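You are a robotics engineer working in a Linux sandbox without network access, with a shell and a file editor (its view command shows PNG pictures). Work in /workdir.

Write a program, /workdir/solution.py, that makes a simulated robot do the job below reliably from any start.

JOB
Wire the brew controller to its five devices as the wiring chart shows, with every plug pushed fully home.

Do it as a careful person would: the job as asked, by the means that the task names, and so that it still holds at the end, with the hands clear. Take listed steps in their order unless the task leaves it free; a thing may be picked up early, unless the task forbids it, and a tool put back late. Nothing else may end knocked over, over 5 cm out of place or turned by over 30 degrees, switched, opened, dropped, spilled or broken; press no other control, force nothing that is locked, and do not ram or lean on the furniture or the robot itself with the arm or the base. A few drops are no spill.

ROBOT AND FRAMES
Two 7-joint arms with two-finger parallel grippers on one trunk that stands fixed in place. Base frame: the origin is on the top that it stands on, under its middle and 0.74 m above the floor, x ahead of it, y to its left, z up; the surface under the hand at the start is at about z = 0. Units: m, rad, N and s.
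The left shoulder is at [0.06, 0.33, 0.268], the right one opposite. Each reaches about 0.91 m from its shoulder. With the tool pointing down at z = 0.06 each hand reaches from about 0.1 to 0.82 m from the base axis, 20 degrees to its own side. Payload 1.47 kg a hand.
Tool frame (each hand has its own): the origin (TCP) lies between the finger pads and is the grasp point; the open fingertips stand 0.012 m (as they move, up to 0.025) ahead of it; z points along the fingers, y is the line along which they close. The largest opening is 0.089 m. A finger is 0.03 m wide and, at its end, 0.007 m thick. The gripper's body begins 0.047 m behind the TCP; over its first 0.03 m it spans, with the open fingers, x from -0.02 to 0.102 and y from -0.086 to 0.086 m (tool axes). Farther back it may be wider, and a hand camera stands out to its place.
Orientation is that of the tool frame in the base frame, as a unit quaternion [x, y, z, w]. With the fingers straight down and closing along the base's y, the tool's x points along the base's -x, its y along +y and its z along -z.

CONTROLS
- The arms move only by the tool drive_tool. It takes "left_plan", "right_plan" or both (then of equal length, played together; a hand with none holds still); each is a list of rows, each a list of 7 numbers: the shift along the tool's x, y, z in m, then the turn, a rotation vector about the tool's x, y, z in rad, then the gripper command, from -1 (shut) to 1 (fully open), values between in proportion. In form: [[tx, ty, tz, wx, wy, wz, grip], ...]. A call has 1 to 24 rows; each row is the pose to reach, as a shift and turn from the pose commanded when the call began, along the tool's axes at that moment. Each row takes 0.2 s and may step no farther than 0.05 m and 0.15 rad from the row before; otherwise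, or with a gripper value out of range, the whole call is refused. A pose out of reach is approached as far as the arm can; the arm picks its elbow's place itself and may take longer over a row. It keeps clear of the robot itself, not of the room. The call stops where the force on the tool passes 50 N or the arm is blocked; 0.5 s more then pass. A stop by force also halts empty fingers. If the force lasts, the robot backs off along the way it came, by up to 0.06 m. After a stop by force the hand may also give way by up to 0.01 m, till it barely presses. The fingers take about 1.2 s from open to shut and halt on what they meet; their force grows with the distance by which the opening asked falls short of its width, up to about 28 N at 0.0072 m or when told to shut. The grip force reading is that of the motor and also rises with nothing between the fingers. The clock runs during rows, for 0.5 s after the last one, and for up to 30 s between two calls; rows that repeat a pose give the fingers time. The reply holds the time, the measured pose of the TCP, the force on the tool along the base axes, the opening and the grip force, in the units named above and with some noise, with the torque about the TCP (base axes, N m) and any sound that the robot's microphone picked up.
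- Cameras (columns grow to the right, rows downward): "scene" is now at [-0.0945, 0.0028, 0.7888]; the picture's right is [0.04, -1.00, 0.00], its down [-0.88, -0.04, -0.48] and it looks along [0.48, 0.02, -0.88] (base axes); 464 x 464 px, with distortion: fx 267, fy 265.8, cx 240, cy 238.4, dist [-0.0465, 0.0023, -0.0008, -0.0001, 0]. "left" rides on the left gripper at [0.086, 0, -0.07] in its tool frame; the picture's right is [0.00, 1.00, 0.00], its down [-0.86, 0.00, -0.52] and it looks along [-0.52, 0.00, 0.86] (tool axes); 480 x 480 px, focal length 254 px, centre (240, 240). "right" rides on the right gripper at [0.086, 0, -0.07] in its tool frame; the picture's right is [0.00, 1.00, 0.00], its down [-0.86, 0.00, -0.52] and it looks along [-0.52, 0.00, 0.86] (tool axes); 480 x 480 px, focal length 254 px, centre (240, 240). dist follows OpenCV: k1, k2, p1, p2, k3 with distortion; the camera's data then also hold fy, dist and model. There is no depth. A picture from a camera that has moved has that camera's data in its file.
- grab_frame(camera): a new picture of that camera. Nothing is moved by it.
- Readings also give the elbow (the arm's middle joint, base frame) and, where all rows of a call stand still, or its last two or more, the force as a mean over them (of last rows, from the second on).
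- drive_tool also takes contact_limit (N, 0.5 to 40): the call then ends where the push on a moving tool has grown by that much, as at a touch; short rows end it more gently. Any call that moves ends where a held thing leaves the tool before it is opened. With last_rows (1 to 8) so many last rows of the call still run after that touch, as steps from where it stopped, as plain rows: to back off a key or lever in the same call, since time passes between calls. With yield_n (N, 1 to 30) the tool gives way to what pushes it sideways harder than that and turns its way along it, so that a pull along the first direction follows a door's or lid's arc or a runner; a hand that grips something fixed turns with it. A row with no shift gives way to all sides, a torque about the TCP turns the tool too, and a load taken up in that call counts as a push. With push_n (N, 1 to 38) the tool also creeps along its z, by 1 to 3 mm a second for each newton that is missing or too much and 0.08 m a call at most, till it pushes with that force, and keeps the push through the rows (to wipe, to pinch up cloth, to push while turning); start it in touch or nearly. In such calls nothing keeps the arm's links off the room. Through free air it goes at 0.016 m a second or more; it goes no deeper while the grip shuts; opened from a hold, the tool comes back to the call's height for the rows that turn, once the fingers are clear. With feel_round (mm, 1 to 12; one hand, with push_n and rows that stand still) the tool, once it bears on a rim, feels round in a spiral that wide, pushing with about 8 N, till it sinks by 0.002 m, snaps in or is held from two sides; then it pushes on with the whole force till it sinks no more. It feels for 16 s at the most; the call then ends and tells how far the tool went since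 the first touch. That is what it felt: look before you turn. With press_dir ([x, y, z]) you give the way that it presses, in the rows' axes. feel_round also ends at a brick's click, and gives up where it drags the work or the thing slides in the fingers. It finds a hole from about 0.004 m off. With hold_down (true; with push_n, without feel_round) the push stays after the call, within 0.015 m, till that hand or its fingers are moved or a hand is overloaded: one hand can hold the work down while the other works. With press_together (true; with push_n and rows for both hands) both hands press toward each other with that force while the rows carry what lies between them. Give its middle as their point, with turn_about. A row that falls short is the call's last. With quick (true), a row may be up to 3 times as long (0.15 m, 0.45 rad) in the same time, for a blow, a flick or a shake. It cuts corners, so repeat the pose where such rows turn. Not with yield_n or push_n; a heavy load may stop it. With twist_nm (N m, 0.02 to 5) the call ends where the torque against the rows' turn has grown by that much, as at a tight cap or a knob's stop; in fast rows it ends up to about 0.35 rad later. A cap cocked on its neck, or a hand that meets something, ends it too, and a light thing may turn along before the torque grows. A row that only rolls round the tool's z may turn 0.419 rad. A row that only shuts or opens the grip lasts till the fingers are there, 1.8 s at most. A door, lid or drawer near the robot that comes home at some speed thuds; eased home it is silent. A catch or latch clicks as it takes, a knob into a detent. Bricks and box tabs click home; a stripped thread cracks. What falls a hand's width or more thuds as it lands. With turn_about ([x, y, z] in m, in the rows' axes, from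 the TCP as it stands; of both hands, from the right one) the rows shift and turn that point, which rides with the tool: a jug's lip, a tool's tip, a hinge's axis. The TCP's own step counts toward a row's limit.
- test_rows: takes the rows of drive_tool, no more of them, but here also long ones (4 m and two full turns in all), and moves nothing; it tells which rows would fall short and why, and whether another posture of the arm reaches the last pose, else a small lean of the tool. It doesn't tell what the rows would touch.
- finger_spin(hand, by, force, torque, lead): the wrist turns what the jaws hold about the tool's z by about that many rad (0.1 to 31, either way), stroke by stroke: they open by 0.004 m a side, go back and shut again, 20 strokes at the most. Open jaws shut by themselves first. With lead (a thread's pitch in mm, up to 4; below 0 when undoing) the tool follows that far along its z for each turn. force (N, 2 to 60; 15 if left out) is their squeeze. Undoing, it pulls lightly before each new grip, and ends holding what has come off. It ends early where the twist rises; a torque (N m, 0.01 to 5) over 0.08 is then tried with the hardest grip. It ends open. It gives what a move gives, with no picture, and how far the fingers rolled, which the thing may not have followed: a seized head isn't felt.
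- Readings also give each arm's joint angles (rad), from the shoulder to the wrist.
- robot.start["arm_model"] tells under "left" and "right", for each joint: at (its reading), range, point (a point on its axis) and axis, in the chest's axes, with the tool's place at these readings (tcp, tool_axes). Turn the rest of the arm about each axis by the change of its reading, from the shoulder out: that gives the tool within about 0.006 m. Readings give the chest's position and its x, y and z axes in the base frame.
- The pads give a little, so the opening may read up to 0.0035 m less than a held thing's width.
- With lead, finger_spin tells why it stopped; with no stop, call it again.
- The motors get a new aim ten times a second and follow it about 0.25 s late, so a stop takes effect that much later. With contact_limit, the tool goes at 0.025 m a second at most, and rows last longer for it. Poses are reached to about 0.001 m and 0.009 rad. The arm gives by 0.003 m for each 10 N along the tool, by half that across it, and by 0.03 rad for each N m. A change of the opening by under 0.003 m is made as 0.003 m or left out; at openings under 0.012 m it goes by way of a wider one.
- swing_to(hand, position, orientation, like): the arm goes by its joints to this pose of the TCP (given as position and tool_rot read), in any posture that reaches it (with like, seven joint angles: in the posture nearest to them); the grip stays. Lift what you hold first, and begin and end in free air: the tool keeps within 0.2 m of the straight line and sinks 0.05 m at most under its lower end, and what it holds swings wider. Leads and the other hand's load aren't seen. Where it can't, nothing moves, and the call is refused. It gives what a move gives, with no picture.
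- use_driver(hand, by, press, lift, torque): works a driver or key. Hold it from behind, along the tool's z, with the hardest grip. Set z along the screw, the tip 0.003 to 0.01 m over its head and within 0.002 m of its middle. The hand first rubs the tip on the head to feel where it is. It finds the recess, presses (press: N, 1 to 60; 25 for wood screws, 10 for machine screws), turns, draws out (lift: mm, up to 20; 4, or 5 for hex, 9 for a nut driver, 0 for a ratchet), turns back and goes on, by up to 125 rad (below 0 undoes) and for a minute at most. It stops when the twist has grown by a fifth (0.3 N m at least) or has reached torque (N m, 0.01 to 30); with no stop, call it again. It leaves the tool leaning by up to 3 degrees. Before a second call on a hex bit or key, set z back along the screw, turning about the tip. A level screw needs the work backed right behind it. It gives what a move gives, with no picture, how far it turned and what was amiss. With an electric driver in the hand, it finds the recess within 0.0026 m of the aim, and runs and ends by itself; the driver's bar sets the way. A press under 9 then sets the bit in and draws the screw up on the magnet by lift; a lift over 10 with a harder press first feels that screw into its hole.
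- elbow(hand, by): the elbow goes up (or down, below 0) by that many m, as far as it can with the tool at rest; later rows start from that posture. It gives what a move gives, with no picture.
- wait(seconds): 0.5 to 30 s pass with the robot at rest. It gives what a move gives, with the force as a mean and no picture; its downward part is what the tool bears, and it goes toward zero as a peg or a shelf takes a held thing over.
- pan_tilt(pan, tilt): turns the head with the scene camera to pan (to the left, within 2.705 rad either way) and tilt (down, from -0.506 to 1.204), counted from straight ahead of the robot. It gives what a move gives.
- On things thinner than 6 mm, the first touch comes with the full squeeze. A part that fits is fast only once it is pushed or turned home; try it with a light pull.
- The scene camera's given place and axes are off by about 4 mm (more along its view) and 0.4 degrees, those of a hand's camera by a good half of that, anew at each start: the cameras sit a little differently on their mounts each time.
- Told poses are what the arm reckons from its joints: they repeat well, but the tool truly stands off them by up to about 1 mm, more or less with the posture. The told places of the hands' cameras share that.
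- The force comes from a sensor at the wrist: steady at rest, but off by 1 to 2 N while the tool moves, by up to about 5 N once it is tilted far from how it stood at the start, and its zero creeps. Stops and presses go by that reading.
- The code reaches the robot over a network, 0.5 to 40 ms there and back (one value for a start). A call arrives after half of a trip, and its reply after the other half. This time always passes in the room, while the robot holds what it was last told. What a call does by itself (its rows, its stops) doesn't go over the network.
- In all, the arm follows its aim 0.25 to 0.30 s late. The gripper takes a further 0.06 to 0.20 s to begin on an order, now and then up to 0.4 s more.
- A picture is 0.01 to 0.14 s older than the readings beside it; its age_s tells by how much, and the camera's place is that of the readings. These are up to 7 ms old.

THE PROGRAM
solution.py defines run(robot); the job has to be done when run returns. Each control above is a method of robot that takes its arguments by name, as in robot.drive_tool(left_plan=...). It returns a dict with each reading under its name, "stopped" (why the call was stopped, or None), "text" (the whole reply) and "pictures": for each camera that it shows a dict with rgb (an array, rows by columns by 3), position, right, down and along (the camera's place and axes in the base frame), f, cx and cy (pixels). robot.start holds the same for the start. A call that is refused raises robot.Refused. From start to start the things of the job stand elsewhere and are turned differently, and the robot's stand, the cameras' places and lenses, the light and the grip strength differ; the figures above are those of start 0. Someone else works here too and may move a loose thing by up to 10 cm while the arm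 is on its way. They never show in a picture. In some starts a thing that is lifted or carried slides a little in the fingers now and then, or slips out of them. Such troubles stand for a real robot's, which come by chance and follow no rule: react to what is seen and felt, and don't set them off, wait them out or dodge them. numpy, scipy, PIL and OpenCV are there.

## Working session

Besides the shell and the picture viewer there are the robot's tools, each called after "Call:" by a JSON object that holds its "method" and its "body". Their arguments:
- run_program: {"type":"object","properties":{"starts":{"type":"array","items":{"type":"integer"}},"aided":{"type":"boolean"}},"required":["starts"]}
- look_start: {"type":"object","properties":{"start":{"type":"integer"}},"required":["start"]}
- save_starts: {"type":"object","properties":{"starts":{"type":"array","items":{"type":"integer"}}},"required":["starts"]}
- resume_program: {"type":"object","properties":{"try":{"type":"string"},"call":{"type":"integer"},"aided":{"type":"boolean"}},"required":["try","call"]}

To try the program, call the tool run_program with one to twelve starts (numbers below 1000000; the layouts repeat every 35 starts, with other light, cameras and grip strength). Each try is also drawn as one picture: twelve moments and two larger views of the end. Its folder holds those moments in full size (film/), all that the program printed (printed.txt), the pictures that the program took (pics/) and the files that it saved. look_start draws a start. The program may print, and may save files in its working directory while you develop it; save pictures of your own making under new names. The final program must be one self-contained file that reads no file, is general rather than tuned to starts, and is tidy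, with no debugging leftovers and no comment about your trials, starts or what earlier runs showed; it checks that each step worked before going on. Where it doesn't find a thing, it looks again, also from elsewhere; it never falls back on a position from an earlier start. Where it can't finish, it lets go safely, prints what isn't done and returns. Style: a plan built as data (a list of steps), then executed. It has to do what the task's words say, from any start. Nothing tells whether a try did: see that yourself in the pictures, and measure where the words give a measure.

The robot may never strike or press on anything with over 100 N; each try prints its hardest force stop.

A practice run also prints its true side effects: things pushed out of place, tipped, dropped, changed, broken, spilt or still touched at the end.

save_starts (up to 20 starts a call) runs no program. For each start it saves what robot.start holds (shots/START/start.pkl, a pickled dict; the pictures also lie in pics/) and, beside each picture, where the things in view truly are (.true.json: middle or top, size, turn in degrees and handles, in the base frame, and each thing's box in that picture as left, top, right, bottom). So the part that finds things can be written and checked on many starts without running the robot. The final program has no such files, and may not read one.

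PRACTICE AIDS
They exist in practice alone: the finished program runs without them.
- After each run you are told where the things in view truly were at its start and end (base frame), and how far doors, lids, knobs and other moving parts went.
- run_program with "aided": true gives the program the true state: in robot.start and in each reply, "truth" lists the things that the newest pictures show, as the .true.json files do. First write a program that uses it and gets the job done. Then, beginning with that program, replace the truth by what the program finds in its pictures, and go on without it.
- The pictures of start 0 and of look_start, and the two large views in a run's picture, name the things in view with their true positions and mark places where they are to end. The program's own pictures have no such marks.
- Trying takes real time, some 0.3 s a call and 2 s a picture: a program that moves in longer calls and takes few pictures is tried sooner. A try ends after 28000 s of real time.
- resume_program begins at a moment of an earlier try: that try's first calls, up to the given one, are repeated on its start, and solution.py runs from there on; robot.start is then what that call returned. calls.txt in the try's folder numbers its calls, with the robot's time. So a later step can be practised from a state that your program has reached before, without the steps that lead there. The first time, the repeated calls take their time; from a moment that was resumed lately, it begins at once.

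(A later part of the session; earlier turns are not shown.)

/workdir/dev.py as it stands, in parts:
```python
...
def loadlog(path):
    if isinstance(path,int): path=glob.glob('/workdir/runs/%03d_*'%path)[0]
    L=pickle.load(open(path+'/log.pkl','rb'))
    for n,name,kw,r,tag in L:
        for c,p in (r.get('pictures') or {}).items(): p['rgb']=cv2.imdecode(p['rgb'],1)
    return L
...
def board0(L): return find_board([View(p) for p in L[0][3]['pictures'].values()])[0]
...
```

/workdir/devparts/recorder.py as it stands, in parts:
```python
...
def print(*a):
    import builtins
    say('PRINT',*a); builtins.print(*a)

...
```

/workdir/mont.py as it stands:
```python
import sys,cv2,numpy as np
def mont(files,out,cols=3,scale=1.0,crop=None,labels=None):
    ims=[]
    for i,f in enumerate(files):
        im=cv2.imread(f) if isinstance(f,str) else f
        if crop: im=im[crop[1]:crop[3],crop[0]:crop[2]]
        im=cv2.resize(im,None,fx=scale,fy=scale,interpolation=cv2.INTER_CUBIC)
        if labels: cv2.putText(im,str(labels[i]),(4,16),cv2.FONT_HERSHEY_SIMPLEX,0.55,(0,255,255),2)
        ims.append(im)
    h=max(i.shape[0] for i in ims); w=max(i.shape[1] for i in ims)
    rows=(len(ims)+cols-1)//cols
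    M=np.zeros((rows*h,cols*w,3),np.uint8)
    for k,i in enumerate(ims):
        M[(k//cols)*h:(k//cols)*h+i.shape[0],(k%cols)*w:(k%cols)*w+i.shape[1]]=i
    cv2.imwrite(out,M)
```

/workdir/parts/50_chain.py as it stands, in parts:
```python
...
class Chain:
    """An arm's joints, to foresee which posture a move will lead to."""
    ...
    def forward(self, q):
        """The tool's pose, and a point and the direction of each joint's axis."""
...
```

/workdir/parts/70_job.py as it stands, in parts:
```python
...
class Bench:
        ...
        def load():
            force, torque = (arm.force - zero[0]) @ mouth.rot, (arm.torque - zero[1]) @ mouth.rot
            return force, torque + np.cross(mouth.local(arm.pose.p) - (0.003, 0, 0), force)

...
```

```bash
cd /workdir && cat parts/20_board.py parts/25_holes.py parts/30_table.py
```

```text
# ---------------------------------------------------------------- finding the board

# Patches of the board's look: x from, x to, y middle, width, height, colour.
BOARD_LOOK = [
    (0.004, 0.080, 0.290, 0.054, 0.065, (45, 40, 36)),
    (0.002, 0.008, 0.178, 0.088, 0.064, (45, 72, 52)),
    (0.004, 0.086, 0.222, 0.004, 0.064, (45, 72, 52)),
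    (0.004, 0.086, 0.134, 0.004, 0.064, (45, 72, 52)),
    (0.022, 0.074, 0.178, 0.054, 0.067, (120, 112, 105)),
    (0.003, 0.012, 0.000, 0.184, 0.073, (215, 205, 190)),
    (0.014, 0.066, 0.070, 0.044, 0.073, (215, 205, 190)),
    (0.014, 0.066, -0.070, 0.044, 0.073, (215, 205, 190)),
    (0.019, 0.045, 0.000, 0.082, 0.073, (34, 34, 30)),
    (0.012, 0.054, -0.152, 0.040, 0.070, (55, 50, 45)),
    (0.003, 0.020, -0.232, 0.042, 0.065, (195, 145, 25)),
    (0.003, 0.050, -0.302, 0.042, 0.065, (35, 58, 90)),
    (-0.030, -0.015, 0.000, 0.660, 0.000, (135, 92, 50)),
    (0.020, 0.060, 0.375, 0.030, 0.000, (150, 105, 58)),
    (0.020, 0.060, -0.400, 0.030, 0.000, (150, 105, 58)),
]


def board_match(views, poses):
    """How well the board's look fits the pictures (-1 to 1), for each (x, y, yaw)."""
    points, colours = [], []
    for x0, x1, y, width, z, colour in BOARD_LOOK:
        along = np.linspace(x0, x1, 1 + int((x1 - x0) / 0.012 + 0.5))
        across = y + np.linspace(-0.5, 0.5, 2 + int(width / 0.015)) * width
        points.append(mesh(along, across, z).reshape(-1, 3))
        colours += [colour] * len(points[-1])
    points, model = np.concatenate(points), tones(colours) * (1, 2, 1.5)
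    x, y, yaw = poses.T[:, :, None]
    world = np.stack([x + np.cos(yaw) * points[:, 0] - np.sin(yaw) * points[:, 1],
                      y + np.sin(yaw) * points[:, 0] + np.cos(yaw) * points[:, 1],
                      0 * x + points[:, 2]], -1)
    total, weight = 0.0, 0.5
    for view in views:
        pixels = view.project(world)
        seen = view.shows(pixels)[..., None]
        count = seen.sum(1, keepdims=True) + 1e-6
        a, b = [(v - (v * seen).sum(1, keepdims=True) / count) * seen
                for v in (tones(view.sample(pixels)) * (1, 2, 1.5), model[None])]
        share = count[:, 0, 0] / len(points)
        total += share * (a * b).sum((1, 2)) / np.sqrt((a * a).sum((1, 2)) * (b * b).sum((1, 2)) + 1e-6)
        weight += share
    return total / weight


def find_board(views):
    """The board's frame, to a few millimetres, and the quality of the match."""
    poses = mesh(np.arange(0.3, 0.7, 0.016), np.arange(-0.32, 0.32, 0.016), np.arange(-0.24, 0.25, 0.08))
    poses = poses.reshape(-1, 3)
    for step in (0.008, 0.003, 0.001, 0.0):
        match = np.concatenate([board_match(views, part) for part in np.array_split(poses, 1 + len(poses) // 500)])
        best = poses[match.argmax()]
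        near = np.arange(-3, 4) * step
        poses = best + mesh(near, near, 4 * near).reshape(-1, 3)
    return placed(best[0], best[1], 0.0, best[2]), match.max()


def socket_pose(board, socket):
    return board @ placed(0.0, SOCKETS[socket][0], SOCKET_Z)


def find_hole(view, board, socket, reach=0.009):
    """The pixel of a socket's hole, sought round the place where it should show, or None."""
    def ticks(half):
        return np.arange(-round(half / step), round(half / step) + 1) * step

    step, mouth, kind = 0.00025, socket_pose(board, socket), KINDS[SOCKETS[socket][1]]
    half = np.array(kind.hole) / 2
    spots = np.abs(mesh(ticks(half[0] + 0.003), ticks(half[1] + 0.003)))
    outside = (spots - half).max(-1) if kind.flat else np.linalg.norm(spots, axis=-1) - half[0]
    template = np.tanh(outside / 0.0008).astype(np.float32)
    points = mouth.at(mesh(0, ticks(half[0] + 0.003 + reach), ticks(half[1] + 0.003 + reach))[0])
    patch = tones(view.sample(view.project(points), method=cv2.INTER_CUBIC).clip(0))[..., 0]
    match = cv2.matchTemplate(patch, template, cv2.TM_CCOEFF_NORMED)
    peak = np.array(np.unravel_index(match.argmax(), match.shape))
    if match.max() < 0.7 or np.any(peak == 0) or np.any(peak + 1 == match.shape):
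        return None
    peak = np.array(ndimage.center_of_mass(np.maximum(match - match.max() + 0.05, 0)))
    pixel = view.project(mouth.at([0, *((peak - (len(match) - 1) / 2) * step)]))
    return pixel if view.shows(pixel, 12) and np.linalg.norm(mouth.p - view.eye.p) < 0.3 else None


def fit_board(views, board):
    """The board's frame and the errors of the hand cameras' mounts that together explain the holes seen."""
    sides = sorted({view.side for view in views})
    sightings = [(view, socket, find_hole(view, board, socket)) for view in views for socket in SOCKETS]
    sightings = [sighting for sighting in sightings if sighting[2] is not None]

    def unpack(x):
        return board @ placed(x[0], x[1], x[2], x[3]), dict(zip(sides, x[4:].reshape(-1, 6)))

    def misses(x):
        frame, mounts = unpack(x)
        for view in views:
            view.remount(mounts[view.side])
        return np.array([view.project(socket_pose(frame, socket).p) - pixel for view, socket, pixel in sightings])

    spread = np.r_[0.02, 0.02, 0.0004, 0.05, np.tile([0.002, 0.002, 0.003, 0.004, 0.004, 0.004], len(sides))]
    fit = least_squares(lambda x: np.r_[misses(x).ravel() / 0.6, x / spread], 0 * spread,
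                        x_scale=spread, loss="soft_l1", f_scale=2.0)
    good = np.linalg.norm(misses(fit.x), axis=1) < 2 if sightings else []
    return *unpack(fit.x), {(view.side, socket) for (view, socket, _), ok in zip(sightings, good) if ok}


# ---------------------------------------------------------------- seeing the leads

CELL = 0.001


def read(layer, corner, points, beyond=0.0):
    """Values of a map at points; the map's cell (0, 0) lies at the corner."""
    cells = ((points[..., :2] - corner) / CELL)[..., ::-1].astype(np.float32)
    values = cv2.remap(layer, cells.reshape(-1, *cells.shape[-2:]), None, cv2.INTER_LINEAR, borderValue=beyond)
    return values.reshape(points.shape[:-1])


def disc(size):
    return cv2.getStructuringElement(cv2.MORPH_ELLIPSE, (size, size))


def against_table(picture, seen, near):
    """A picture's tones less those of the bare table close by, as brightness, hue and fullness of colour."""
    contrast = picture - np.median(picture[seen & near], 0)
    light, redness, warmth = np.moveaxis(contrast, -1, 0)
    contrast = np.dstack([light, redness - 0.5 * warmth, warmth + 0.3 * light])
    bare = seen & np.all(np.abs(contrast[..., 1:]) < (0.09, 0.22), -1) & (warmth > -0.26)
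    weight = cv2.erode(bare.astype(np.uint8), np.ones((3, 3))).astype(np.float32)[..., None]
    blurred = cv2.GaussianBlur(np.dstack([contrast * weight, weight]), (0, 0), 9)
    return (contrast - blurred[..., :3] / (blurred[..., 3:] + 0.01)) * seen[..., None]


def sort_colours(contrast):
    """For each lead colour, the share of each cell that shows it."""
    def share(strength, least):
        return ramp(strength / np.maximum(cv2.dilate(strength, np.ones((7, 7))), least), 0.3, 0.85)

    light, hue, full = np.moveaxis(cv2.GaussianBlur(contrast, (0, 0), 0.7), -1, 0)
    blue = cv2.dilate(ramp(-full - 0.25 * np.abs(light), 0.56, 0.68), np.ones((5, 5)))
    dark = -full + np.clip(0.4 * (-light - 0.25), 0, np.maximum(-1.5 * full, 0))
    return {"red": share(hue, 0.42),
            "yellow": share(np.minimum(-2 * hue, full), 0.36),
            "blue": share(-full, 0.9) * blue,
            "black": share(dark, 0.46) * ramp(-light, -0.02, 0.1) * (1 - blue),
            "white": share(np.minimum(light, 0.4 * light - 1.3 * full), 0.36) * (1 - blue)}


class Sight:
    """A hand's picture laid on a level plane of the board's frame, as maps of where each lead's colour shows."""

    def __init__(self, view, board, z=PLUG_Z):
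        self.view, self.z, self.eye = view, z, board.local(view.eye.p)
        reach = self.eye[2] - z
        self.corner = np.maximum(self.eye[:2] - reach, (-0.36, -0.5))
        end = np.minimum(self.eye[:2] + reach, (0.08, 0.48))
        cells = mesh(*[np.arange(a, b, CELL) for a, b in zip(self.corner, end)], z)[:, :, 0]
        pixels, x, y = view.project(board.at(cells)), cells[..., 0], cells[..., 1]
        plate = (x > -0.001) & (y > PLATE[2]) & (y < PLATE[3])
        self.seen = view.shows(pixels) & (pixels[..., 1] < FINGER_ROW) & ~plate
        near = np.linalg.norm(self.slant(cells), axis=-1) < 0.8
        self.shares = sort_colours(against_table(tones(view.sample(pixels)), self.seen, near))
        self.whole = {colour: self.mended(colour) for colour in self.shares}

    def mended(self, colour):
        """A colour's map with the gaps filled where other cords run across it."""
        others = sum(layer for other, layer in self.shares.items() if other != colour)
        bridged = cv2.morphologyEx(self.shares[colour], cv2.MORPH_CLOSE, disc(11))
        return np.maximum(self.shares[colour], np.minimum(bridged, cv2.dilate(others, disc(5))))

    def slant(self, points):
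        """How far points seem shifted in the map for each metre that they lie above its plane."""
        return (points[..., :2] - self.eye[:2]) / (self.eye[2] - points[..., 2:])

    def on_plane(self, points):
        return points[..., :2] + (points[..., 2:] - self.z) * self.slant(points)

    def read(self, layer, points, beyond=0.0):
        return read(layer, self.corner, self.on_plane(points), beyond)

    def sees(self, point):
        around = point + mesh((-0.012, 0.0), (-0.012, 0.012), 0).reshape(-1, 3)
        return self.read(self.seen.astype(np.float32), around).min() > 0.5

    def trace_cord(self, colour, plug):
        """Points of the map 4 mm apart along a plug's cord, for as far as it can be followed."""
        front, here = self.on_plane(plug.at([(0, 0, 0), (-BODY - NECK, 0, 0)]))
        way = np.arctan2(*(here - front)[::-1])
        layer, course, hidden = cv2.GaussianBlur(self.shares[colour], (0, 0), 1.2), [], 0
        while len(course) < 38 and hidden < 6:
            bends = np.linspace(-0.45, 0.45, 19)
            rays = np.stack([np.cos(way + bends), np.sin(way + bends)], -1)
            seen = read(layer, self.corner, here + rays[:, None] * np.array([0.004, 0.008, 0.012, 0.016])[:, None])
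            best = (seen @ (0.4, 0.3, 0.2, 0.1) - 0.2 * np.abs(bends)).argmax()
            here, way = here + 0.004 * rays[best], way + bends[best]
            hidden = 0 if seen[best, 0] > 0.35 else hidden + 1
            course.append(here)
        return np.array(course[:len(course) - hidden]).reshape(-1, 2)

    def without(self, plug):
        """The colours' maps less a plug and the first stretch of its cord."""
        def blank(points, size):
            for row, column in np.round((points - self.corner) / CELL).astype(int):
                cv2.circle(keep, (int(column), int(row)), size, 0, -1)

        kind, keep = kind_of(plug.colour), np.ones(self.seen.shape, np.float32)
        body = mesh(np.arange(-BODY, 0.001, 0.003), np.linspace(-0.5, 0.5, 5) * kind.width, (-PLUG_Z, 0, PLUG_Z))
        blank(self.on_plane(plug.pose.at(body.reshape(-1, 3))), 3)
        blank(self.on_plane(plug.pose.at(mesh(np.arange(-BODY - NECK, kind.tip, 0.002), 0, 0)[:, 0, 0])), 7)
        blank(self.trace_cord(plug.colour, plug.pose), 5)
        alike = {"white": "black", "black": "white"}.get(plug.colour)
        return {colour: layer * keep if colour in (plug.colour, alike) else layer
                for colour, layer in self.shares.items()}


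# ---------------------------------------------------------------- finding the plugs
# A fit is the (x, y, z, yaw, pitch) of the middle of a plug's body.

@dataclass(eq=False)
class Plug:
    """A plug as seen, with the sight that shows it best and its cord's course in that sight."""
    colour: str
    fit: np.ndarray
    score: float
    sight: Sight

    def __post_init__(self):
        self.middle = self.fit[:3]
        self.pose = placed(*self.fit) @ placed(BODY / 2, 0, 0)
        self.cord = self.sight.trace_cord(self.colour, self.pose)

    def ray(self):
        """The places where the plug's middle would be if it lay higher than it seems."""
        return self.middle + np.outer(np.arange(0, 0.036, 0.003), np.r_[-self.sight.slant(self.middle), 1])

    def apart(self, other):
        return np.linalg.norm(self.ray()[:, :2] - other.ray()[:, :2], axis=1).min()


def outline(kind, lean, step=0.001):
    """Points round the middle of a plug, weighted up inside it and down outside; `lean` is its top's offset."""
    points = mesh(np.arange(-0.024, 0.022, step), np.arange(-0.016, 0.0161, step), 0).reshape(-1, 3)
    x, y = points[:, 0], np.abs(points[:, 1])
    outside = np.maximum(x, y - 0.0035)
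    for share in (-0.5, 0.25, 1.0):
        beyond = np.abs(points[:, :2] - share * lean) - (BODY / 2, kind.width / 2)
        outside = np.minimum(outside, beyond.max(-1))
    used = (outside < 0.004) & ~((x > 0) & (outside > 0) & (y < kind.tip_width / 2 + 0.001))
    weights = (-np.tanh(outside / 0.001) * np.where(y < 0.003, 0.3, 1.0))[used]
    return points[used], weights / weights.clip(0).sum()


def best_fit(sights, colour, fits, like=None):
    """The fit whose outline covers the colour best, and how well; the outline is that of the fit `like`."""
    fits, scores = fits.reshape(-1, 5).copy(), 0.0
    fits[:, 2] = np.maximum(fits[:, 2], PLUG_Z + 0.011 * np.abs(fits[:, 4]))
    axes = Rotation.from_euler("ZY", fits[:, 3:] * (1, -1)).as_matrix().transpose(0, 2, 1)
    for sight in sights:
        eye = UP if like is None else placed(*like).local(sight.eye)
        lean = -PLUG_Z * eye[:2] / max(eye[2], 0.6 * np.linalg.norm(eye))
        points, weights = outline(kind_of(colour), lean, 0.002 if len(fits) > 300 else 0.001)
        scores = scores + sight.read(sight.whole[colour], fits[:, None, :3] + points @ axes) @ weights
    return fits[scores.argmax()], scores.max() / len(sights)


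def settle(sights, colour, fit, flat=True):
    """Improves a fit in ever smaller steps."""
    for step in (0.002, 0.0015, 0.001, 0.0007, 0.0004, 0.0002):
        near = step * np.array([0, -1, 1])
        lift = 0 if flat else near
        fit, score = best_fit(sights, colour, fit + mesh(near, near, lift, 50 * near, 80 * lift), fit)
    return fit, score


def plugs_in(sight, colour, seated):
    """What looks like a loose plug of a colour in one sight; the cord tells which way round each lies."""
    blobs = cv2.GaussianBlur(sight.whole[colour], (0, 0), 4)
    peaks = np.argwhere((blobs > 0.42) & (blobs == ndimage.maximum_filter(blobs, 15)))
    taken = np.array([(x, SOCKETS[socket][0], SOCKET_Z) for socket in seated for x in (-0.02, -0.008)])
    taken = sight.on_plane(taken.reshape(-1, 3))
    near, found = 0.003 * np.arange(-2, 3), []
    for peak in sorted(peaks, key=lambda peak: -blobs[tuple(peak)])[:12]:
        fits = (*(sight.corner + CELL * peak), 0, 0, 0) + mesh(near, near, PLUG_Z, np.arange(24) * np.pi / 12, 0)
        rough, score = best_fit([sight], colour, fits)
        if score > 0.3 and rough[1] < BELLS_Y and np.all(np.linalg.norm(rough[:2] - taken, axis=1) > 0.0125):
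            ways = [Plug(colour, *settle([sight], colour, rough + (0, 0, 0, flip, 0)), sight) for flip in (0, np.pi)]
            found.append(max(ways, key=lambda plug: plug.score + 0.02 * min(len(plug.cord), 10)))
    return [plug for plug in found if plug.score > 0.4 and len(plug.cord) >= 2]


def loose_plugs(sights, colour, seated):
    """The loose plugs of a colour that the sights show, the likeliest first."""
    def merit(plug):
        return plug.score - 0.15 * np.linalg.norm(plug.sight.slant(plug.middle)) + 0.02 * min(len(plug.cord), 8)

    kept = []
    for plug in sorted((plug for sight in sights for plug in plugs_in(sight, colour, seated)), key=merit)[::-1]:
        if all(plug.apart(other) > 0.011 for other in kept):
            kept.append(plug)
    return kept


def measure(sights, plug):
    """A plug's pose from several sights: flat on the table, unless they agree far better on another."""
    sights = [sight for sight in sights if sight.sees(plug.middle)] or [plug.sight]
    flat = np.r_[plug.sight.on_plane(plug.middle), PLUG_Z, plug.fit[3], 0]
    fit, score = settle(sights, plug.colour, flat)
    if len(sights) > 1:
        spots = np.pad(Plug(plug.colour, flat, 0, plug.sight).ray(), ((0, 0), (0, 2)))
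        turns = mesh(0, 0, 0, flat[3] + np.arange(-0.3, 0.31, 0.1), np.arange(-0.9, 0.91, 0.15)).reshape(-1, 1, 5)
        raised = settle(sights, plug.colour, best_fit(sights, plug.colour, spots + turns, flat)[0], flat=False)
        if raised[1] > score + 0.05:
            fit, score = raised
    return Plug(plug.colour, fit, score, max(sights, key=lambda sight: best_fit([sight], plug.colour, fit, fit)[1]))


def seat_gap(sight, colour, socket):
    """How far a plug stands out of its socket, and how plainly it shows; for a sight at the sockets' height."""
    middle = np.array([-BODY / 2, SOCKETS[socket][0], SOCKET_Z])
    points, weights = outline(kind_of(colour), PLUG_Z * sight.slant(middle))
    rear = points[:, 0] < 0
    shifts = mesh(np.arange(-0.014, 0.004, 0.0005), np.arange(-0.002, 0.0021, 0.0005), 0).reshape(-1, 1, 3)
    scores = sight.read(sight.whole[colour], middle + shifts + points[rear]) @ weights[rear]
    return -shifts[scores.argmax(), 0, 0], scores.max() / weights[rear].clip(0).sum()
```

```bash
cd /workdir && cat parts/40_holds.py; cat devparts/recorder.py brief.py calls.py pics.py dev.py edit.py
```

```text
# ---------------------------------------------------------------- where to take a lead, and where to lay it

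@dataclass(eq=False)
class Hold:
    """A way to take a lead, in the board's frame; `back` is how far behind the plug it has the cord."""
    plug: Plug
    hand: Pose
    width: float
    play: float
    cost: float
    entry: tuple = (0.0, 0.0, 0.0)
    back: float = 0.0
    backwards: bool = False

    @property
    def opening(self):
        return self.width + self.play

    @property
    def entrance(self):
        return self.hand.shifted(self.hand.level.rot @ self.entry)

    @property
    def lookout(self):
        """The hand's pose above the hold from which its camera sees both the hold and the plug."""
        return self.hand.level.at_height(0.15 + 1.2 * self.back)

    def exit(self, seated):
        """Where the hand draws the plug to before it rises: out from under the devices and other cords."""
        for pull in (0.025 + 0.03 * bool(self.back), 0.012, 0.0):
            pose = self.hand.shifted(self.hand.level.rot @ (pull if self.backwards else -pull, self.entry[1], 0.002))
            if hand_room(pose, self.width, seated) > 0.002:
                break
        return pose


def hand_room(hand, opening, seated):
    """The room that a hand leaves to the fixtures and to the plugs in the sockets."""
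    parts = [(-0.015, 0.015, opening / 2 + 0.007, -FINGERTIP), (-0.008, 0.008, opening / 2 + 0.014, -0.015),
             (-0.015, 0.015, opening / 2 + 0.007, 0.015)]
    points = np.concatenate([mesh(np.linspace(x0, x1, 7), np.linspace(-half, half, 11), z).reshape(-1, 3)
                             for x0, x1, half, z in parts + HAND_PARTS])
    x, y, z = hand.at(points).T
    plugs = [(-BODY - NECK - 0.01, 0.0, SOCKETS[socket][0] - 0.009, SOCKETS[socket][0] + 0.009, SOCKET_Z + PLUG_Z)
             for socket in seated]
    room = min(np.max([x0 - x, x - x1, y0 - y, y - y1, z - top], 0).min() for x0, x1, y0, y1, top in FIXTURES + plugs)
    return min(room, z[points[:, 2] > 0].min() - 0.015)


def footprint(hand, opening):
    """The spots that the fingers come down on or close over, weighted so that a cord across them sums to about 1."""
    spots = mesh(np.arange(-0.017, 0.0171, CELL), np.arange(-0.024, 0.0241, CELL), 0).reshape(-1, 3)
    weights = np.interp(np.abs(spots[:, 1]) - opening / 2, (0, 0.002, 0.007, 0.009), (1, 0.5, 0.4, 0))
    return hand.level.at(spots), weights / 160


class Clutter:
    """Where leads lie round a plug, as if seen straight from above: close to the table, and higher up."""
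    REACH = 0.18

    def __init__(self, sights, plug):
        self.corner = plug.middle[:2] - self.REACH
        cells = mesh(*[c + np.arange(0, 2 * self.REACH, CELL) for c in self.corner], 0)[:, :, 0]
        layers = [cv2.dilate(np.max(list(sight.without(plug).values()), 0), disc(3)) for sight in sights]
        layers = [np.where(sight.seen, layer, np.float32(2)) for sight, layer in zip(sights, layers)]
        heights = np.arange(0.002, 0.06, 0.002)
        filled = np.array([np.min([sight.read(layer, cells + z * UP, 2) for sight, layer in zip(sights, layers)], 0)
                           for z in heights])
        self.seen = filled[0] <= 1
        filled[filled > 1] = 0
        self.low, self.high = filled[heights < 0.015].max(0), filled[heights > 0.015].max(0)
        self.low += 2 * cv2.morphologyEx(filled[2:6].min(0), cv2.MORPH_OPEN, disc(9))
        self.all = np.maximum(self.low, self.high)

    def mess(self, hold):
        """How much is in the way of a hold, less what its entry pushes aside."""
        def amount(layer, hand):
            spots, weights = footprint(hand, hold.opening)
            return read(layer, self.corner, spots) @ weights

        if hold.entry[2]:
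            return amount(self.high, hold.entrance) + amount(self.low, hold.hand)
        return amount(self.all, hold.entrance) + 0.1 * amount(self.all, hold.hand)


def holds_of(plug):
    """The holds on a plug's body and neck, those along its cord, and some of them with the hand turned round."""
    lean = np.clip(0.0, plug.pose.pitch, plug.pose.pitch + 0.35)
    holds = []
    for grip, cost in GRIPS.items():
        hand = placed(*plug.pose.at((grip, 0, 0)), plug.pose.yaw, lean)
        corner = FINGERTIP * np.cos(lean) + 0.015 * np.abs(np.sin(lean))
        height = corner + max(0.0026 - 0.004 * abs(lean), plug.middle[2] - 0.022)
        hand = hand @ placed(0, 0, (height - hand.p[2]) / np.cos(lean))
        width = kind_of(plug.colour).width if grip > -BODY - NECK else NECK_WIDTH
        holds += [Hold(plug, hand, width, play, cost + tight + detour, entry)
                  for play, tight in PLAYS.items() for entry, detour in ENTRIES.items()]
    course = np.vstack([plug.sight.on_plane(plug.pose.at([(-BODY - NECK + x, 0, 0) for x in (0.004, 0)])), plug.cord])
    for index in range(5, len(course) - 7, 2):
        span = course[index - 3:index + 4]
        hand = placed(*span.mean(0), FINGERTIP + 0.0005, np.arctan2(*(span[0] - span[-1])[::-1]))
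        holds.append(Hold(plug, hand, CORD_WIDTH, max(PLAYS), 0.03 * index, back=NECK + 0.004 * index))
    half_turn = placed(0, 0, 0, np.pi)
    return holds + [replace(hold, hand=hold.hand @ half_turn, cost=hold.cost + 1, backwards=True)
                    for hold in holds if not any(hold.entry)]


def free_place(clutter, hold, wish, board, seated):
    """The hand's pose that lays a held plug on bare table, shifted about as wished and turned towards the board."""
    plug = hold.plug.pose.level
    room = ndimage.distance_transform_edt(clutter.seen & (clutter.all < 0.4)).astype(np.float32) * CELL
    most = 0.5 if hold.back else 1.2
    turned = Pose(plug.p, heading(plug.yaw - np.clip(plug.yaw, -most, most) * np.any(wish)))
    hand = turned @ plug.inverse() @ hold.hand
    shifts = mesh(np.arange(-0.12, 0.121, 0.005), np.arange(-0.12, 0.121, 0.005), 0).reshape(-1, 3)
    fronts = plug.p + shifts
    clear = np.min([read(room, clutter.corner, turned.at((x, 0, 0)) + shifts) for x in (0.005, -0.015, -0.035)], 0)
    cost = 60 * np.maximum(0.02 - clear, 0) + 15 * np.linalg.norm(shifts - wish, axis=1)
    cost += 25 * np.maximum(fronts[:, 0] + 0.045, 0) + 30 * np.maximum(np.abs(fronts[:, 1] + 0.01) - 0.32, 0)
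    cost += 40 * np.maximum(0.26 - board.at(hand.p + shifts)[:, 0], 0) + 30 * np.maximum(-0.21 - fronts[:, 0], 0)
    for socket in set(seated) & set(WIRING[hold.plug.colour]):
        stretch = np.linalg.norm((hand.p + shifts)[:, :2] - (0, SOCKETS[socket][0]), axis=1)
        cost += 40 * np.maximum(stretch + hold.back + 0.13 - CORD_LENGTH, 0)
    places = (hand.shifted(shifts[index]) for index in np.argsort(cost))
    return next((place for place in places if hand_room(place, hold.opening, seated) > 0.008), hold.hand)


# ---------------------------------------------------------------- the plan

@dataclass(eq=False)
class Step:
    """One plug of a lead that is to go into one socket."""
    colour: str
    socket: str
    plug: Plug = None
    loose_in_socket: bool = False
    tries: int = 0
    shifts: int = 0
    failed_holds: list = field(default_factory=list)
    failed_arms: list = field(default_factory=list)

    def shift_wanted(self):
        """Away from the board and a little towards the socket, which keeps the cord from twisting."""
        aside = np.clip(SOCKETS[self.socket][0] - self.plug.middle[1], -0.02, 0.02)
        return np.array([-0.045, aside, 0]) * (1 + 0.4 * self.shifts)


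def drape(first, second):
    """The likely course of a cord between two plugs."""
    t = np.linspace(0, 1, 40)[:, None]
    weights = np.hstack([(1 - t) ** 3, 3 * t * (1 - t) ** 2, 3 * t * t * (1 - t), t ** 3])
    for reach in np.arange(0.02, 0.3, 0.01):
        ends = [end.at([(0, 0, 0), (-BODY - NECK - reach, 0, 0)])[:, :2] for end in (first, second)]
        course = weights @ np.vstack([ends[0], ends[1][::-1]])
        if np.linalg.norm(np.diff(course, axis=0), axis=1).sum() > CORD_LENGTH + BODY:
            break
    return course


def covered(plug):
    """For each lead, how much of it lies over a plug."""
    spots, weights = footprint(plug.pose @ placed(max(GRIPS), 0, 0), 0.026)
    return {colour: plug.sight.read(layer, spots) @ weights for colour, layer in plug.sight.without(plug).items()}


def easiest_order(steps):
    """The steps in the order that leaves each plug least covered by cords when its turn comes."""
    leads = {colour: frozenset(step for step in steps if step.colour == colour) for colour in WIRING}
    lying = {step: covered(step.plug) for step in steps}

    @lru_cache(None)
    def course(colour, left):
        loose = {step.socket: step.plug.pose for step in left}
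        return drape(*[loose.get(socket) or placed(0, SOCKETS[socket][0], 0) for socket in WIRING[colour]])

    @lru_cache(None)
    def cover(step, colour, left):
        if left == leads[colour]:
            return min(1.3 * lying[step][colour], 1.0)
        cord, upset = course(colour, left), 0.0
        if colour == step.colour:
            twisted = cord[0, 1] < cord[-1, 1]
            upset = 5 * max(np.linalg.norm(cord[0] - cord[-1]) - 0.15, 0) + 0.3 * twisted
            cord = cord[15:] if step.socket == WIRING[colour][0] else cord[:-15]
        near = np.interp(np.linalg.norm(cord - step.plug.middle[:2], axis=1).min(), (0.02, 0.06), (1, 0))
        return upset + near * np.interp(step.plug.middle[0], (-0.12, -0.06), (0.9, 1.2))

    @lru_cache(None)
    def best(left):
        options = []
        for step in (step for step in steps if step in left):
            cost, order = best(left - {step})
            cost = 0.97 * cost + sum(cover(step, colour, left & leads[colour]) for colour in WIRING)
            options.append((cost + 0.1 * len(left) * len(step.failed_holds), [step] + order))
        return min(options, key=lambda option: option[0], default=(0.0, []))

    return best(frozenset(steps))[1]


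import pickle, time, traceback
class Recorder:
    """dev only"""
    def __init__(s, robot):
        s._r=robot; s.start=robot.start; s.Refused=robot.Refused; s.log=[]; s.n=0; s.truth=robot.start.get('truth'); s.tag=''
        s.last=robot.start
    def __getattr__(s,name):
        f=getattr(s._r,name)
        def call(**kw):
            try: r=f(**kw)
            except s._r.Refused as e:
                s.log.append((s.n,name,kw,{'refused':str(e)},s.tag)); raise
            s.n+=1; s.last=r
            if r.get('truth'): s.truth=r['truth']
            s.log.append((s.n,name,kw,r,s.tag))
            return r
        return call
    def save(s):
        import cv2, numpy as np
        out=[]
        for n,name,kw,r,tag in [(0,'start',{},s.start,'')]+s.log:
            r=dict(r)
            if r.get('pictures'):
                r['pictures']={c:dict(p,rgb=cv2.imencode('.png',np.asarray(p['rgb'],np.uint8))[1]) for c,p in r['pictures'].items()}
            out.append((n,name,kw,r,tag))
        pickle.dump(out,open('log.pkl','wb'))
def recorded(fn):
    def run(robot):
        R=Recorder(robot)
        try: fn(R)
        except Exception: print(traceback.format_exc())
        finally: R.save()
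    return run
def dev_error(bench,plug):
    T=[t for t in (bench.robot.truth or []) if t['name']==plug.colour+' plug']
    if not T: return
    k=kind_of(plug.colour)
    t=min(T,key=lambda t:np.linalg.norm(bench.board.local(t['centre'])-plug.middle)); cen=plug.pose.at((k.tip-t['size'][2]/2,0,0))
    say('  seen',plug.colour,round(float(plug.score),2),'tilt',t['tilt'],'err',np.round((cen-bench.board.local(t['centre']))@plug.pose.rot*1000,1),round(float(np.degrees(wrap(plug.pose.yaw-np.radians(t['yaw']+90))))))
def dev_state(arm,mouth,tip,zero,w):
    say('  ',w,np.round(mouth.local(arm.pose.at(tip.p))*1000,1),np.round(np.degrees(rotvec(arm.pose.rot@tip.rot@mouth.rot.T)),1),np.round(arm.force-zero[0],1),arm.heard[-1:] or '')
def say(*a):
    open('dev.txt','a').write(' '.join(str(np.round(x,4).tolist() if isinstance(x,np.ndarray) else round(float(x),4) if isinstance(x,(float,np.floating)) else x) for x in a).replace('np.float64','').replace('np.float32','')+'\n')
def print(*a):
    import builtins
    say('PRINT',*a); builtins.print(*a)

def dev_choice(bench,m,least):
    h=m.hold; g=h.plug.pose.local(h.hand.p)[0]
    say('  choose',bench.robot.n,m.arm.side,'cost %.2f mess %.2f'%(least,m.clutter.mess(h)),'cord %.3f'%h.back if h.back else 'grip %.3f'%g,'tight'*(h.play<0.01),h.entry if any(h.entry) else '','BACKW'*h.backwards,'pitch %.2f'%h.plug.pose.pitch if h.plug.pose.pitch else '','to',m.place and np.round(m.place.p[:2],3).tolist())
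import sys,re,glob
for path in sorted(glob.glob('/workdir/runs/%03d_*'%int(sys.argv[1])),key=lambda p:int(p.split('start')[1])):
    if len(sys.argv)>2 and path.split('start')[1] not in sys.argv[2:]: continue
    print('#####',path.split('/')[-1]); cur=None; rows=[]
    for l in open(path+'/dev.txt'):
        l=l.rstrip()
        if l.startswith('=='): cur={'head':l[3:].replace('controller ','c').replace(' unseen []',''),'n':0,'odd':[]}; rows.append(cur)
        elif l.startswith('SEATED'): pass
        elif cur is None or l.startswith('seat') or not l.startswith(('  ','PRINT')): rows.append({'head':l[:400],'odd':['.']})
        elif l.startswith('  choose'):
            cur['n']+=1; cur['choose']=l.split(None,2)[2]
        elif l.startswith('  seen'):
            e=eval(l[l.index('['):l.index(']')+1]); a=int(l.split()[-1])
            if max(map(abs,e))>2.9 or abs(a)>5: cur['odd'].append(l.strip())
        elif l.startswith('  gap'):
            g=float(l.split()[1]); cur['gap']=g
            if g>0.008 and abs(g-(0.017 if 'white' in cur['head'] else 0.013))>0.0006 or g<0.002: cur['odd'].append('gap %g'%g)
        elif l.startswith('   pushed'):
            p,r,f=[eval(x) for x in re.findall(r'\[[-0-9., ]+\]',l)]; tip=15 if ('blue' in cur['head'] or 'yellow' in cur['head']) else 11
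            if abs(p[0]-tip)>2.5 or abs(p[2])>2.2 or abs(r[1])>3 or f[0]<-27 or 'snap' not in l: cur['odd']+= [cur.get('touch',''),cur.get('felt',''),l.strip()]
        elif l.startswith('   touch'): cur['touch']=l.strip().split('] ')[0]+']'
        elif l.startswith('   felt'): cur['felt']=l.strip().split('] ')[0]+']'
        elif l.startswith('PRINT'): cur['odd'].append(l[6:].split(': ',1)[-1][:200] if 'Not done' not in l else l[6:])
        else: cur['odd'].append(l.strip()[:200])
    ok=0
    for r in rows:
        c=r.get('choose','')
        if r['odd'] or not re.search(r'mess 0.0. grip -0.020 +to None',c) or r['n']!=2 or 'unseen' in r['head']: print(r['head'],'|',c.replace(' False','').replace("'",''),'| n%d'%r['n'] if r.get('n',2)!=2 else '',' '.join(r['odd']))
        else: ok+=1
    print('plain',ok)
from dev import *
L=loadlog(sys.argv[1]); b=board0(L); s='left'
for n,name,kw,r,tag in L:
    if int(sys.argv[2])<=n<=int(sys.argv[3]) and 'left_position' in r:
        s=kw.get('hand') or ('left' if 'left_plan' in kw else 'right')
        P=Pose(np.array(r[s+'_position']),Rotation.from_quat(r[s+'_tool_rot']).as_matrix()@DOWN)
        print(n,tag,name[:5],s[0],np.round(b.local(P.p),3),'yaw %.2f'%P.yaw,np.round(r[s+'_ft_force'],1),r[s+'_finger_gap'],(r['stopped'] or '')[:110],[l for l in r['text'].splitlines() if 'heard' in l] or '')
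from dev import *
# pics.py run tagprefix lo hi [cols scale crop]
L=loadlog(sys.argv[1]); V=[v for t in sys.argv[2].split(',') for v in views_of(L,t) if int(sys.argv[3])<=v.n<=int(sys.argv[4])]; V.sort(key=lambda v:v.n)
cols=int(sys.argv[5]) if len(sys.argv)>5 else 4; sc=float(sys.argv[6]) if len(sys.argv)>6 else 1
crop=eval(sys.argv[7]) if len(sys.argv)>7 else None
mont([up(v) for v in V],'tmp/a.png',cols,sc,crop,[f'{v.n} {v.tag}' for v in V])
import glob,pickle,json,time,sys
exec(''.join(open(f).read() for f in sorted(glob.glob('/workdir/parts/*.py'))))
from mont import mont
def start(i): return pickle.load(open(f'/workdir/shots/{i}/start.pkl','rb'))
def truth(i):
    return json.load(open(f'/workdir/shots/{i}/pics/000_scene.true.json'))['things']
def loadlog(path):
    if isinstance(path,int): path=glob.glob('/workdir/runs/%03d_*'%path)[0]
    L=pickle.load(open(path+'/log.pkl','rb'))
    for n,name,kw,r,tag in L:
        for c,p in (r.get('pictures') or {}).items(): p['rgb']=cv2.imdecode(p['rgb'],1)
    return L
def bgr(rgb): return np.ascontiguousarray(np.clip(rgb,0,255).astype(np.uint8)[:,:,::-1])
np.set_printoptions(precision=4,suppress=True,linewidth=160)
def views_of(L,tagstart):
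    out=[]
    for n,name,kw,r,tag in L:
        if 'left_position' in r: last=r
        if name=='grab_frame' and tag.startswith(tagstart):
            c=kw['camera']
            tool=Pose(np.array(last[c+'_position']),Rotation.from_quat(last[c+'_tool_rot']).as_matrix()@DOWN) if c!='scene' else None
            v=View(r['pictures'][c],c,tool); v.tag=tag; v.n=n; v.reply=r; v.last=last; out.append(v)
    return out
def board0(L): return find_board([View(p) for p in L[0][3]['pictures'].values()])[0]
def ortho(v,board,z=0.005,res=0.001,x=(-0.36,0.04),y=(-0.42,0.44)):
    P=board.at(mesh(np.arange(x[1],x[0],-res),np.arange(y[1],y[0],-res),z)[:,:,0]); px=v.project(P)
    return bgr(v.sample(px,method=cv2.INTER_CUBIC)*v.shows(px)[...,None])
def up(v): return bgr(v.rgb)[::-1,::-1].copy()
COL={'red':(0,0,255),'black':(60,60,60),'yellow':(0,220,255),'blue':(255,80,0),'white':(255,255,255)}
def draw_top(T,plugs=(),s=1.0):
    im=np.zeros((*T.SIZE,3),np.float32); im[T.seen]=(90,140,120)
    for c,m in T.shares.items(): im=im*(1-m[...,None])+m[...,None]*np.array(COL[c])
    im=cv2.resize(im.astype(np.uint8)[::-1,::-1].copy(),None,fx=s,fy=s)
    def px(P): c=(np.asarray(P)[...,:2]-T.CORNER)/T.CELL; return np.round((np.stack([T.SIZE[1]-0.5-c[...,1],T.SIZE[0]-0.5-c[...,0]],-1)*s-0.5)*16).astype(np.int32)
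    for p in plugs:
        k=kind_of(p.colour); w=k.width/2
        cv2.polylines(im,[px(p.pose.at([(0,w,0),(-BODY,w,0),(-BODY,-w,0),(0,-w,0),(0,0,0),(k.tip,0,0),(0,0,0)]))],True,(255,0,255),1,cv2.LINE_AA,4)
        if len(p.cord): cv2.polylines(im,[px(p.cord)],False,(255,0,255),1,cv2.LINE_AA,4)
        cv2.putText(im,'%.2f'%p.score,tuple((px(p.pose.p)//16+(8,0)).tolist()),0,0.4,(0,0,0),1)
    return im
def true_pose(t,board):
    kind=kind_of(t['name'].split()[0])
    return board.inverse()@placed(*t['centre'],np.radians(t['yaw']+90))@placed(t['size'][2]/2-kind.tip,0,0)
def sub(f,*pairs):
    s=open(f).read()
    for a,b in pairs:
        assert s.count(a)==1,(f,a,s.count(a))
        s=s.replace(a,b)
    open(f,'w').write(s)
def between(f,a,b,new):
    s=open(f).read(); i=s.index(a); j=s.index(b,i) if b else len(s)
    open(f,'w').write(s[:i]+new+s[j:])
```

```bash
cd /workdir && python - <<'E'
from dev import *
L=loadlog('runs/019_start6'); b=board0(L)
print(b.p,b.yaw)
ch=Chain(L[0][3],'right')
for n,name,kw,r,tag in L:
    if (1074<=n<=1090 or 1210<=n<=1218) and 'right_position' in r:
        q=np.array(r['right_joint angles']); t,pts,ax=ch.forward(q)
        print(n,tag,name[:5],np.round(r['right_position'],3),np.round(q,2),'elb',np.round(r['right_elbow'],3),'wr',np.round(pts[5],3),(r['stopped'] or '')[:100])
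for n,name,kw,r,tag in L:
    if n==1084: print(r['text'])
E
cat runs/019_start6/printed.txt | tail -20; ls runs/019_start6
```

```text
[0.466 0.001 0.   ] -0.011999999999999946
1074 side blue swing [ 0.269 -0.202  0.337] [ 0.05 -0.85  0.29  2.37  0.23  1.61  1.02] elb [-0.128 -0.324  0.499] wr [ 0.198 -0.224  0.585] 
1075 side blue swing [ 0.233 -0.193  0.311] [ 0.08 -1.    0.34  2.5   0.28  1.61  2.22] elb [-0.16  -0.33   0.469] wr [ 0.159 -0.214  0.558] 
1076 side blue drive [ 0.233 -0.192  0.311] [ 0.08 -1.    0.34  2.49  0.28  1.61  2.22] elb [-0.16  -0.33   0.469] wr [ 0.159 -0.214  0.558] 
1077 side blue drive [ 0.233 -0.193  0.31 ] [ 0.08 -1.    0.34  2.5   0.29  1.61  2.22] elb [-0.16  -0.33   0.468] wr [ 0.159 -0.214  0.557] 
1079 take drive [ 0.232 -0.193  0.111] [ 0.17 -0.9   0.61  3.01  0.55  1.01  2.19] elb [-0.144 -0.334  0.484] wr [ 0.159 -0.212  0.358] 
1080 take drive [ 0.233 -0.192  0.11 ] [ 0.17 -0.89  0.61  3.01  0.56  1.    2.19] elb [-0.143 -0.334  0.486] wr [ 0.16  -0.211  0.357] 
1081 take drive [ 0.233 -0.192  0.11 ] [ 0.17 -0.89  0.61  3.01  0.56  1.    2.19] elb [-0.143 -0.334  0.486] wr [ 0.16  -0.211  0.357] 
1082 take drive [ 0.233 -0.193  0.026] [ 0.3  -0.4   0.56  3.1   0.51  0.44  2.28] elb [-0.018 -0.325  0.555] wr [ 0.162 -0.219  0.273] 
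1083 take drive [ 0.233 -0.193  0.026] [ 0.3  -0.4   0.56  3.1   0.51  0.44  2.28] elb [-0.018 -0.325  0.555] wr [ 0.162 -0.219  0.273] 
1084 take drive [ 0.227 -0.214  0.027] [ 0.91 -0.49 -0.52  3.16 -0.54  0.48  2.87] elb [ 0.021 -0.422  0.548] wr [ 0.182 -0.273  0.274] stopped in row 3 (right hand): the arm was blocked (forearm on something outside); the commanded pos
1085 letgo drive [ 0.227 -0.214  0.027] [ 0.91 -0.49 -0.51  3.16 -0.53  0.48  2.86] elb [ 0.021 -0.422  0.548] wr [ 0.182 -0.273  0.274] 
1086 letgo drive [ 0.225 -0.203  0.027] [ 0.96 -0.45 -0.49  3.14 -0.49  0.47  2.9 ] elb [ 0.031 -0.414  0.552] wr [ 0.183 -0.261  0.275] stopped in row 2 (right hand): the arm was blocked (forearm on something outside); the commanded pos
1087 letgo drive [ 0.225 -0.203  0.027] [ 0.95 -0.46 -0.5   3.14 -0.5   0.46  2.88] elb [ 0.029 -0.417  0.551] wr [ 0.182 -0.265  0.274] 
1088 letgo drive [ 0.219 -0.189  0.026] [ 1.05 -0.44 -0.52  3.13 -0.5   0.45  2.96] elb [ 0.041 -0.414  0.553] wr [ 0.18  -0.253  0.273] stopped in row 2 (right hand): the arm was blocked (forearm on something outside); the commanded pos
1089 letgo drive [ 0.218 -0.178  0.034] [ 1.09 -0.45 -0.48  3.1  -0.45  0.49  2.97] elb [ 0.042 -0.418  0.552] wr [ 0.182 -0.242  0.282] stopped in row 3 (right hand): the arm was blocked (forearm on something outside); the commanded pos
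1090 letgo drive [ 0.218 -0.179  0.034] [ 1.08 -0.46 -0.49  3.11 -0.45  0.49  2.96] elb [ 0.04  -0.42   0.551] wr [ 0.181 -0.245  0.281] 
1210 survey drive [ 0.435 -0.     0.24 ] [ 0.74  0.25 -0.09  1.67  0.17  1.42 -2.54] elb [ 0.155 -0.251  0.539] wr [ 0.434 -0.043  0.494] 
1212 survey swing [ 0.394 -0.284  0.388] [-0.1  -0.45  0.16  2.    0.09  1.6  -2.58] elb [-0.019 -0.313  0.555] wr [ 0.322 -0.292  0.636] 
1213 survey swing [ 0.394 -0.285  0.388] [-0.1  -0.45  0.16  2.    0.09  1.6  -2.58] elb [-0.018 -0.313  0.555] wr [ 0.322 -0.292  0.636] 
1214 survey swing [ 0.394 -0.284  0.388] [-0.1  -0.44  0.16  2.    0.09  1.6  -2.58] elb [-0.018 -0.313  0.555] wr [ 0.323 -0.292  0.636] 
1215 survey drive [ 0.394 -0.284  0.388] [-0.1  -0.44  0.16  2.    0.09  1.6  -2.58] elb [-0.018 -0.313  0.555] wr [ 0.323 -0.292  0.636] 
1217 side blue swing [ 0.394 -0.285  0.388] [-0.1  -0.45  0.16  2.    0.09  1.6  -2.58] elb [-0.019 -0.313  0.555] wr [ 0.322 -0.292  0.636] 
1218 side blue drive [ 0.394 -0.285  0.388] [-0.1  -0.45  0.16  2.    0.09  1.6  -2.58] elb [-0.018 -0.313  0.555] wr [ 0.322 -0.292  0.636] 
clock: 1814.5
left_position: [0.3888, 0.3983, 0.3912]
left_tool_rot: [-0.388, 0.921, -0.003, -0.005]
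left_ft_force: [-0.4, 0.5, 0.9]
left_torque: [-0.1, -0.12, 0.0]
left_finger_gap: 0.0165
left_gripper_force: 0.1
left_joint angles: [-0.302, -0.447, 0.066, 1.998, 0.037, 1.599, -2.585]
left_elbow: [-0.015, 0.3029, 0.5549]
right_position: [0.2268, -0.2137, 0.0269]
right_tool_rot: [-0.568, 0.823, -0.003, -0.002]
right_ft_force: [0.9, 0.4, -0.4]
right_torque: [-0.04, 0.15, -0.02]
right_finger_gap: 0.0033
right_gripper_force: 28.3
right_joint angles: [0.911, -0.487, -0.515, 3.157, -0.536, 0.48, 2.866]
right_elbow: [0.021, -0.4221, 0.548]
right hand out of reach, approached as far as the arm can: row 3 (row 3: the arm would meet the robot's body; short by 0.018 m and 0.0 rad)
right joints allow a turn about the tool's z of: [0.175, -6.283]
the right forearm leant on something, up to 59 N
chest position: [0.0001, 0.0001, 0.2681]
chest axes: [[1.0, 0.0, 0.0001], [0.0, 1.0, -0.0002], [-0.0001, 0.0002, 1.0]]
head pan, tilt: [-0.087, 1.035]
hardest press of base, trunk or arm so far: 58 N
stops so far: 1
stopped in row 3 (right hand): the arm was blocked (forearm on something outside); the commanded pose is now the measured one
Trying anew: the plug doesn't go home
Trying anew: the plug doesn't go home
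Trying anew: the plug doesn't go home
Trying anew: the fingers don't hold the lead as they should
Trying anew: the plug doesn't go home
Trying anew: the plug doesn't go home
Trying anew: the plug doesn't go home
Trying anew: the plug doesn't go home
Trying anew: the plug doesn't go home
Trying anew: the fingers can't get down round the lead
Trying anew: the plug doesn't go home
Trying anew: a cord is caught on the hand
Trying anew: the fingers can't get down round the lead
Trying anew: the plug doesn't go home
Trying anew: a cord is caught on the hand
Trying anew: the fingers can't get down round the lead
Trying anew: the fingers can't get down round the lead
Not done: the white lead is not in controller FAN.
calls.txt
dev.txt
film
film.png
log.pkl
pics
printed.txt
solution.py
```

```bash
cd /workdir && python - <<'E'
import json,glob
for i in (0,6):
    t=json.load(open(f'shots/{i}/pics/000_scene.true.json'))
    print(t.keys())
    for x in t['things']:
        if 'plug' not in x['name']: print(i,x['name'],x.get('centre') or x.get('top'),x.get('size'),x.get('yaw'))
E
```

```text
dict_keys(['time_s', 'things'])
0 red lead [0.263, 0.216, 0.003] None None
0 black lead [0.279, 0.141, 0.004] None None
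0 blue lead [0.296, 0.038, 0.003] None None
0 white lead [0.261, -0.125, 0.003] None None
0 yellow lead [0.175, -0.219, 0.003] None None
0 airlock bell [0.395, 0.385, 0.019] [0.021, 0.021, 0.037] -90.0
dict_keys(['time_s', 'things'])
6 red lead [0.169, 0.222, 0.003] None None
6 black lead [0.303, 0.127, 0.003] None None
6 blue lead [0.23, -0.008, 0.003] None None
6 white lead [0.248, -0.159, 0.003] None None
6 yellow lead [0.248, -0.33, 0.003] None None
6 airlock bell [0.395, 0.385, 0.019] [0.021, 0.021, 0.037] -90.0
```

```bash
cd /workdir && cat > t40.py <<'E'
import pickle,glob,re,numpy as np,collections
from dev import Chain
for path in sorted(glob.glob('runs/01[3-9]_*')):
    try: L=pickle.load(open(path+'/log.pkl','rb'))
    except Exception as e: continue
    out=[]; mx={'left':0,'right':0}; ey=0
    for n,name,kw,r,tag in L:
        if 'left_position' not in r: continue
        for s in mx: mx[s]=max(mx[s],r[s+'_joint angles'][3])
        ey=min(ey,r['right_elbow'][1])
        for l in r['text'].splitlines():
            if 'would meet' in l or 'leant' in l or 'out of reach' in l:
                s='left' if 'left' in l else 'right'
                out.append((n,tag,s,np.round(r[s+'_position'],3).tolist(),round(r[s+'_joint angles'][3],2),l[-95:]))
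    print(path,mx,ey,len(out))
    for o in out[:3]: print('   ',o)
print(L[0][3]['arm_model']['right']['range'])
E
python t40.py; python - <<'E'
import json,glob,numpy as np
P=[]
for i in range(20):
    for f in glob.glob(f'/workdir/shots/{i}/pics/*.true.json'):
        for x in json.load(open(f))['things']:
            if 'plug' in x['name']: P.append((i,*x['centre'][:2]))
P=np.unique(np.array(P),axis=0)
d=np.minimum(np.hypot(P[:,1]-0.06,P[:,2]+0.33),np.hypot(P[:,1]-0.06,P[:,2]-0.33))
print(len(P),np.sort(d)[:12],P[:,1].min(),P[:,2].min(),P[:,2].max())
E
```

```text
runs/013_start0 {'left': 2.744, 'right': 2.737} -0.424 0
runs/014_start0 {'left': 2.784, 'right': 3.077} -0.424 0
runs/015_start1 {'left': 2.637, 'right': 2.875} -0.3439 0
runs/015_start2 {'left': 2.974, 'right': 3.0} -0.474 0
runs/015_start4 {'left': 2.82, 'right': 3.1} -0.4448 0
runs/015_start8 {'left': 2.89, 'right': 2.906} -0.36 0
runs/016_start4 {'left': 2.827, 'right': 3.157} -0.4448 0
runs/016_start8 {'left': 2.887, 'right': 2.944} -0.36 0
runs/017_start0 {'left': 2.827, 'right': 3.15} -0.424 0
runs/017_start1 {'left': 2.787, 'right': 2.712} -0.3439 0
runs/017_start2 {'left': 2.869, 'right': 2.73} -0.474 0
runs/017_start3 {'left': 2.836, 'right': 2.796} -0.364 0
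runs/018_start0 {'left': 2.88, 'right': 2.752} -0.424 0
runs/019_start5 {'left': 3.135, 'right': 3.063} -0.3441 0
runs/019_start6 {'left': 3.089, 'right': 3.161} -0.4381 35
    (1084, 'take', 'right', [0.227, -0.214, 0.027], 3.16, "s the arm can: row 3 (row 3: the arm would meet the robot's body; short by 0.018 m and 0.0 rad)")
    (1084, 'take', 'right', [0.227, -0.214, 0.027], 3.16, 'the right forearm leant on something, up to 59 N')
    (1085, 'letgo', 'right', [0.227, -0.214, 0.027], 3.16, 'the right forearm leant on something, up to 32 N')
[[-3.05433, 3.05433], [-2.02458, 2.05949], [-3.05433, 3.05433], [-0.05236, 3.15905], [-3.05433, 3.05433], [-1.65806, 3.10669], [-3.05433, 3.05433]]
200 [0.23593643 0.24286004 0.24427239 0.24627221 0.24758837 0.24987397
 0.2520496  0.27351417 0.27728145 0.27990177 0.28148535 0.29049268] 0.271 -0.444 0.389
```

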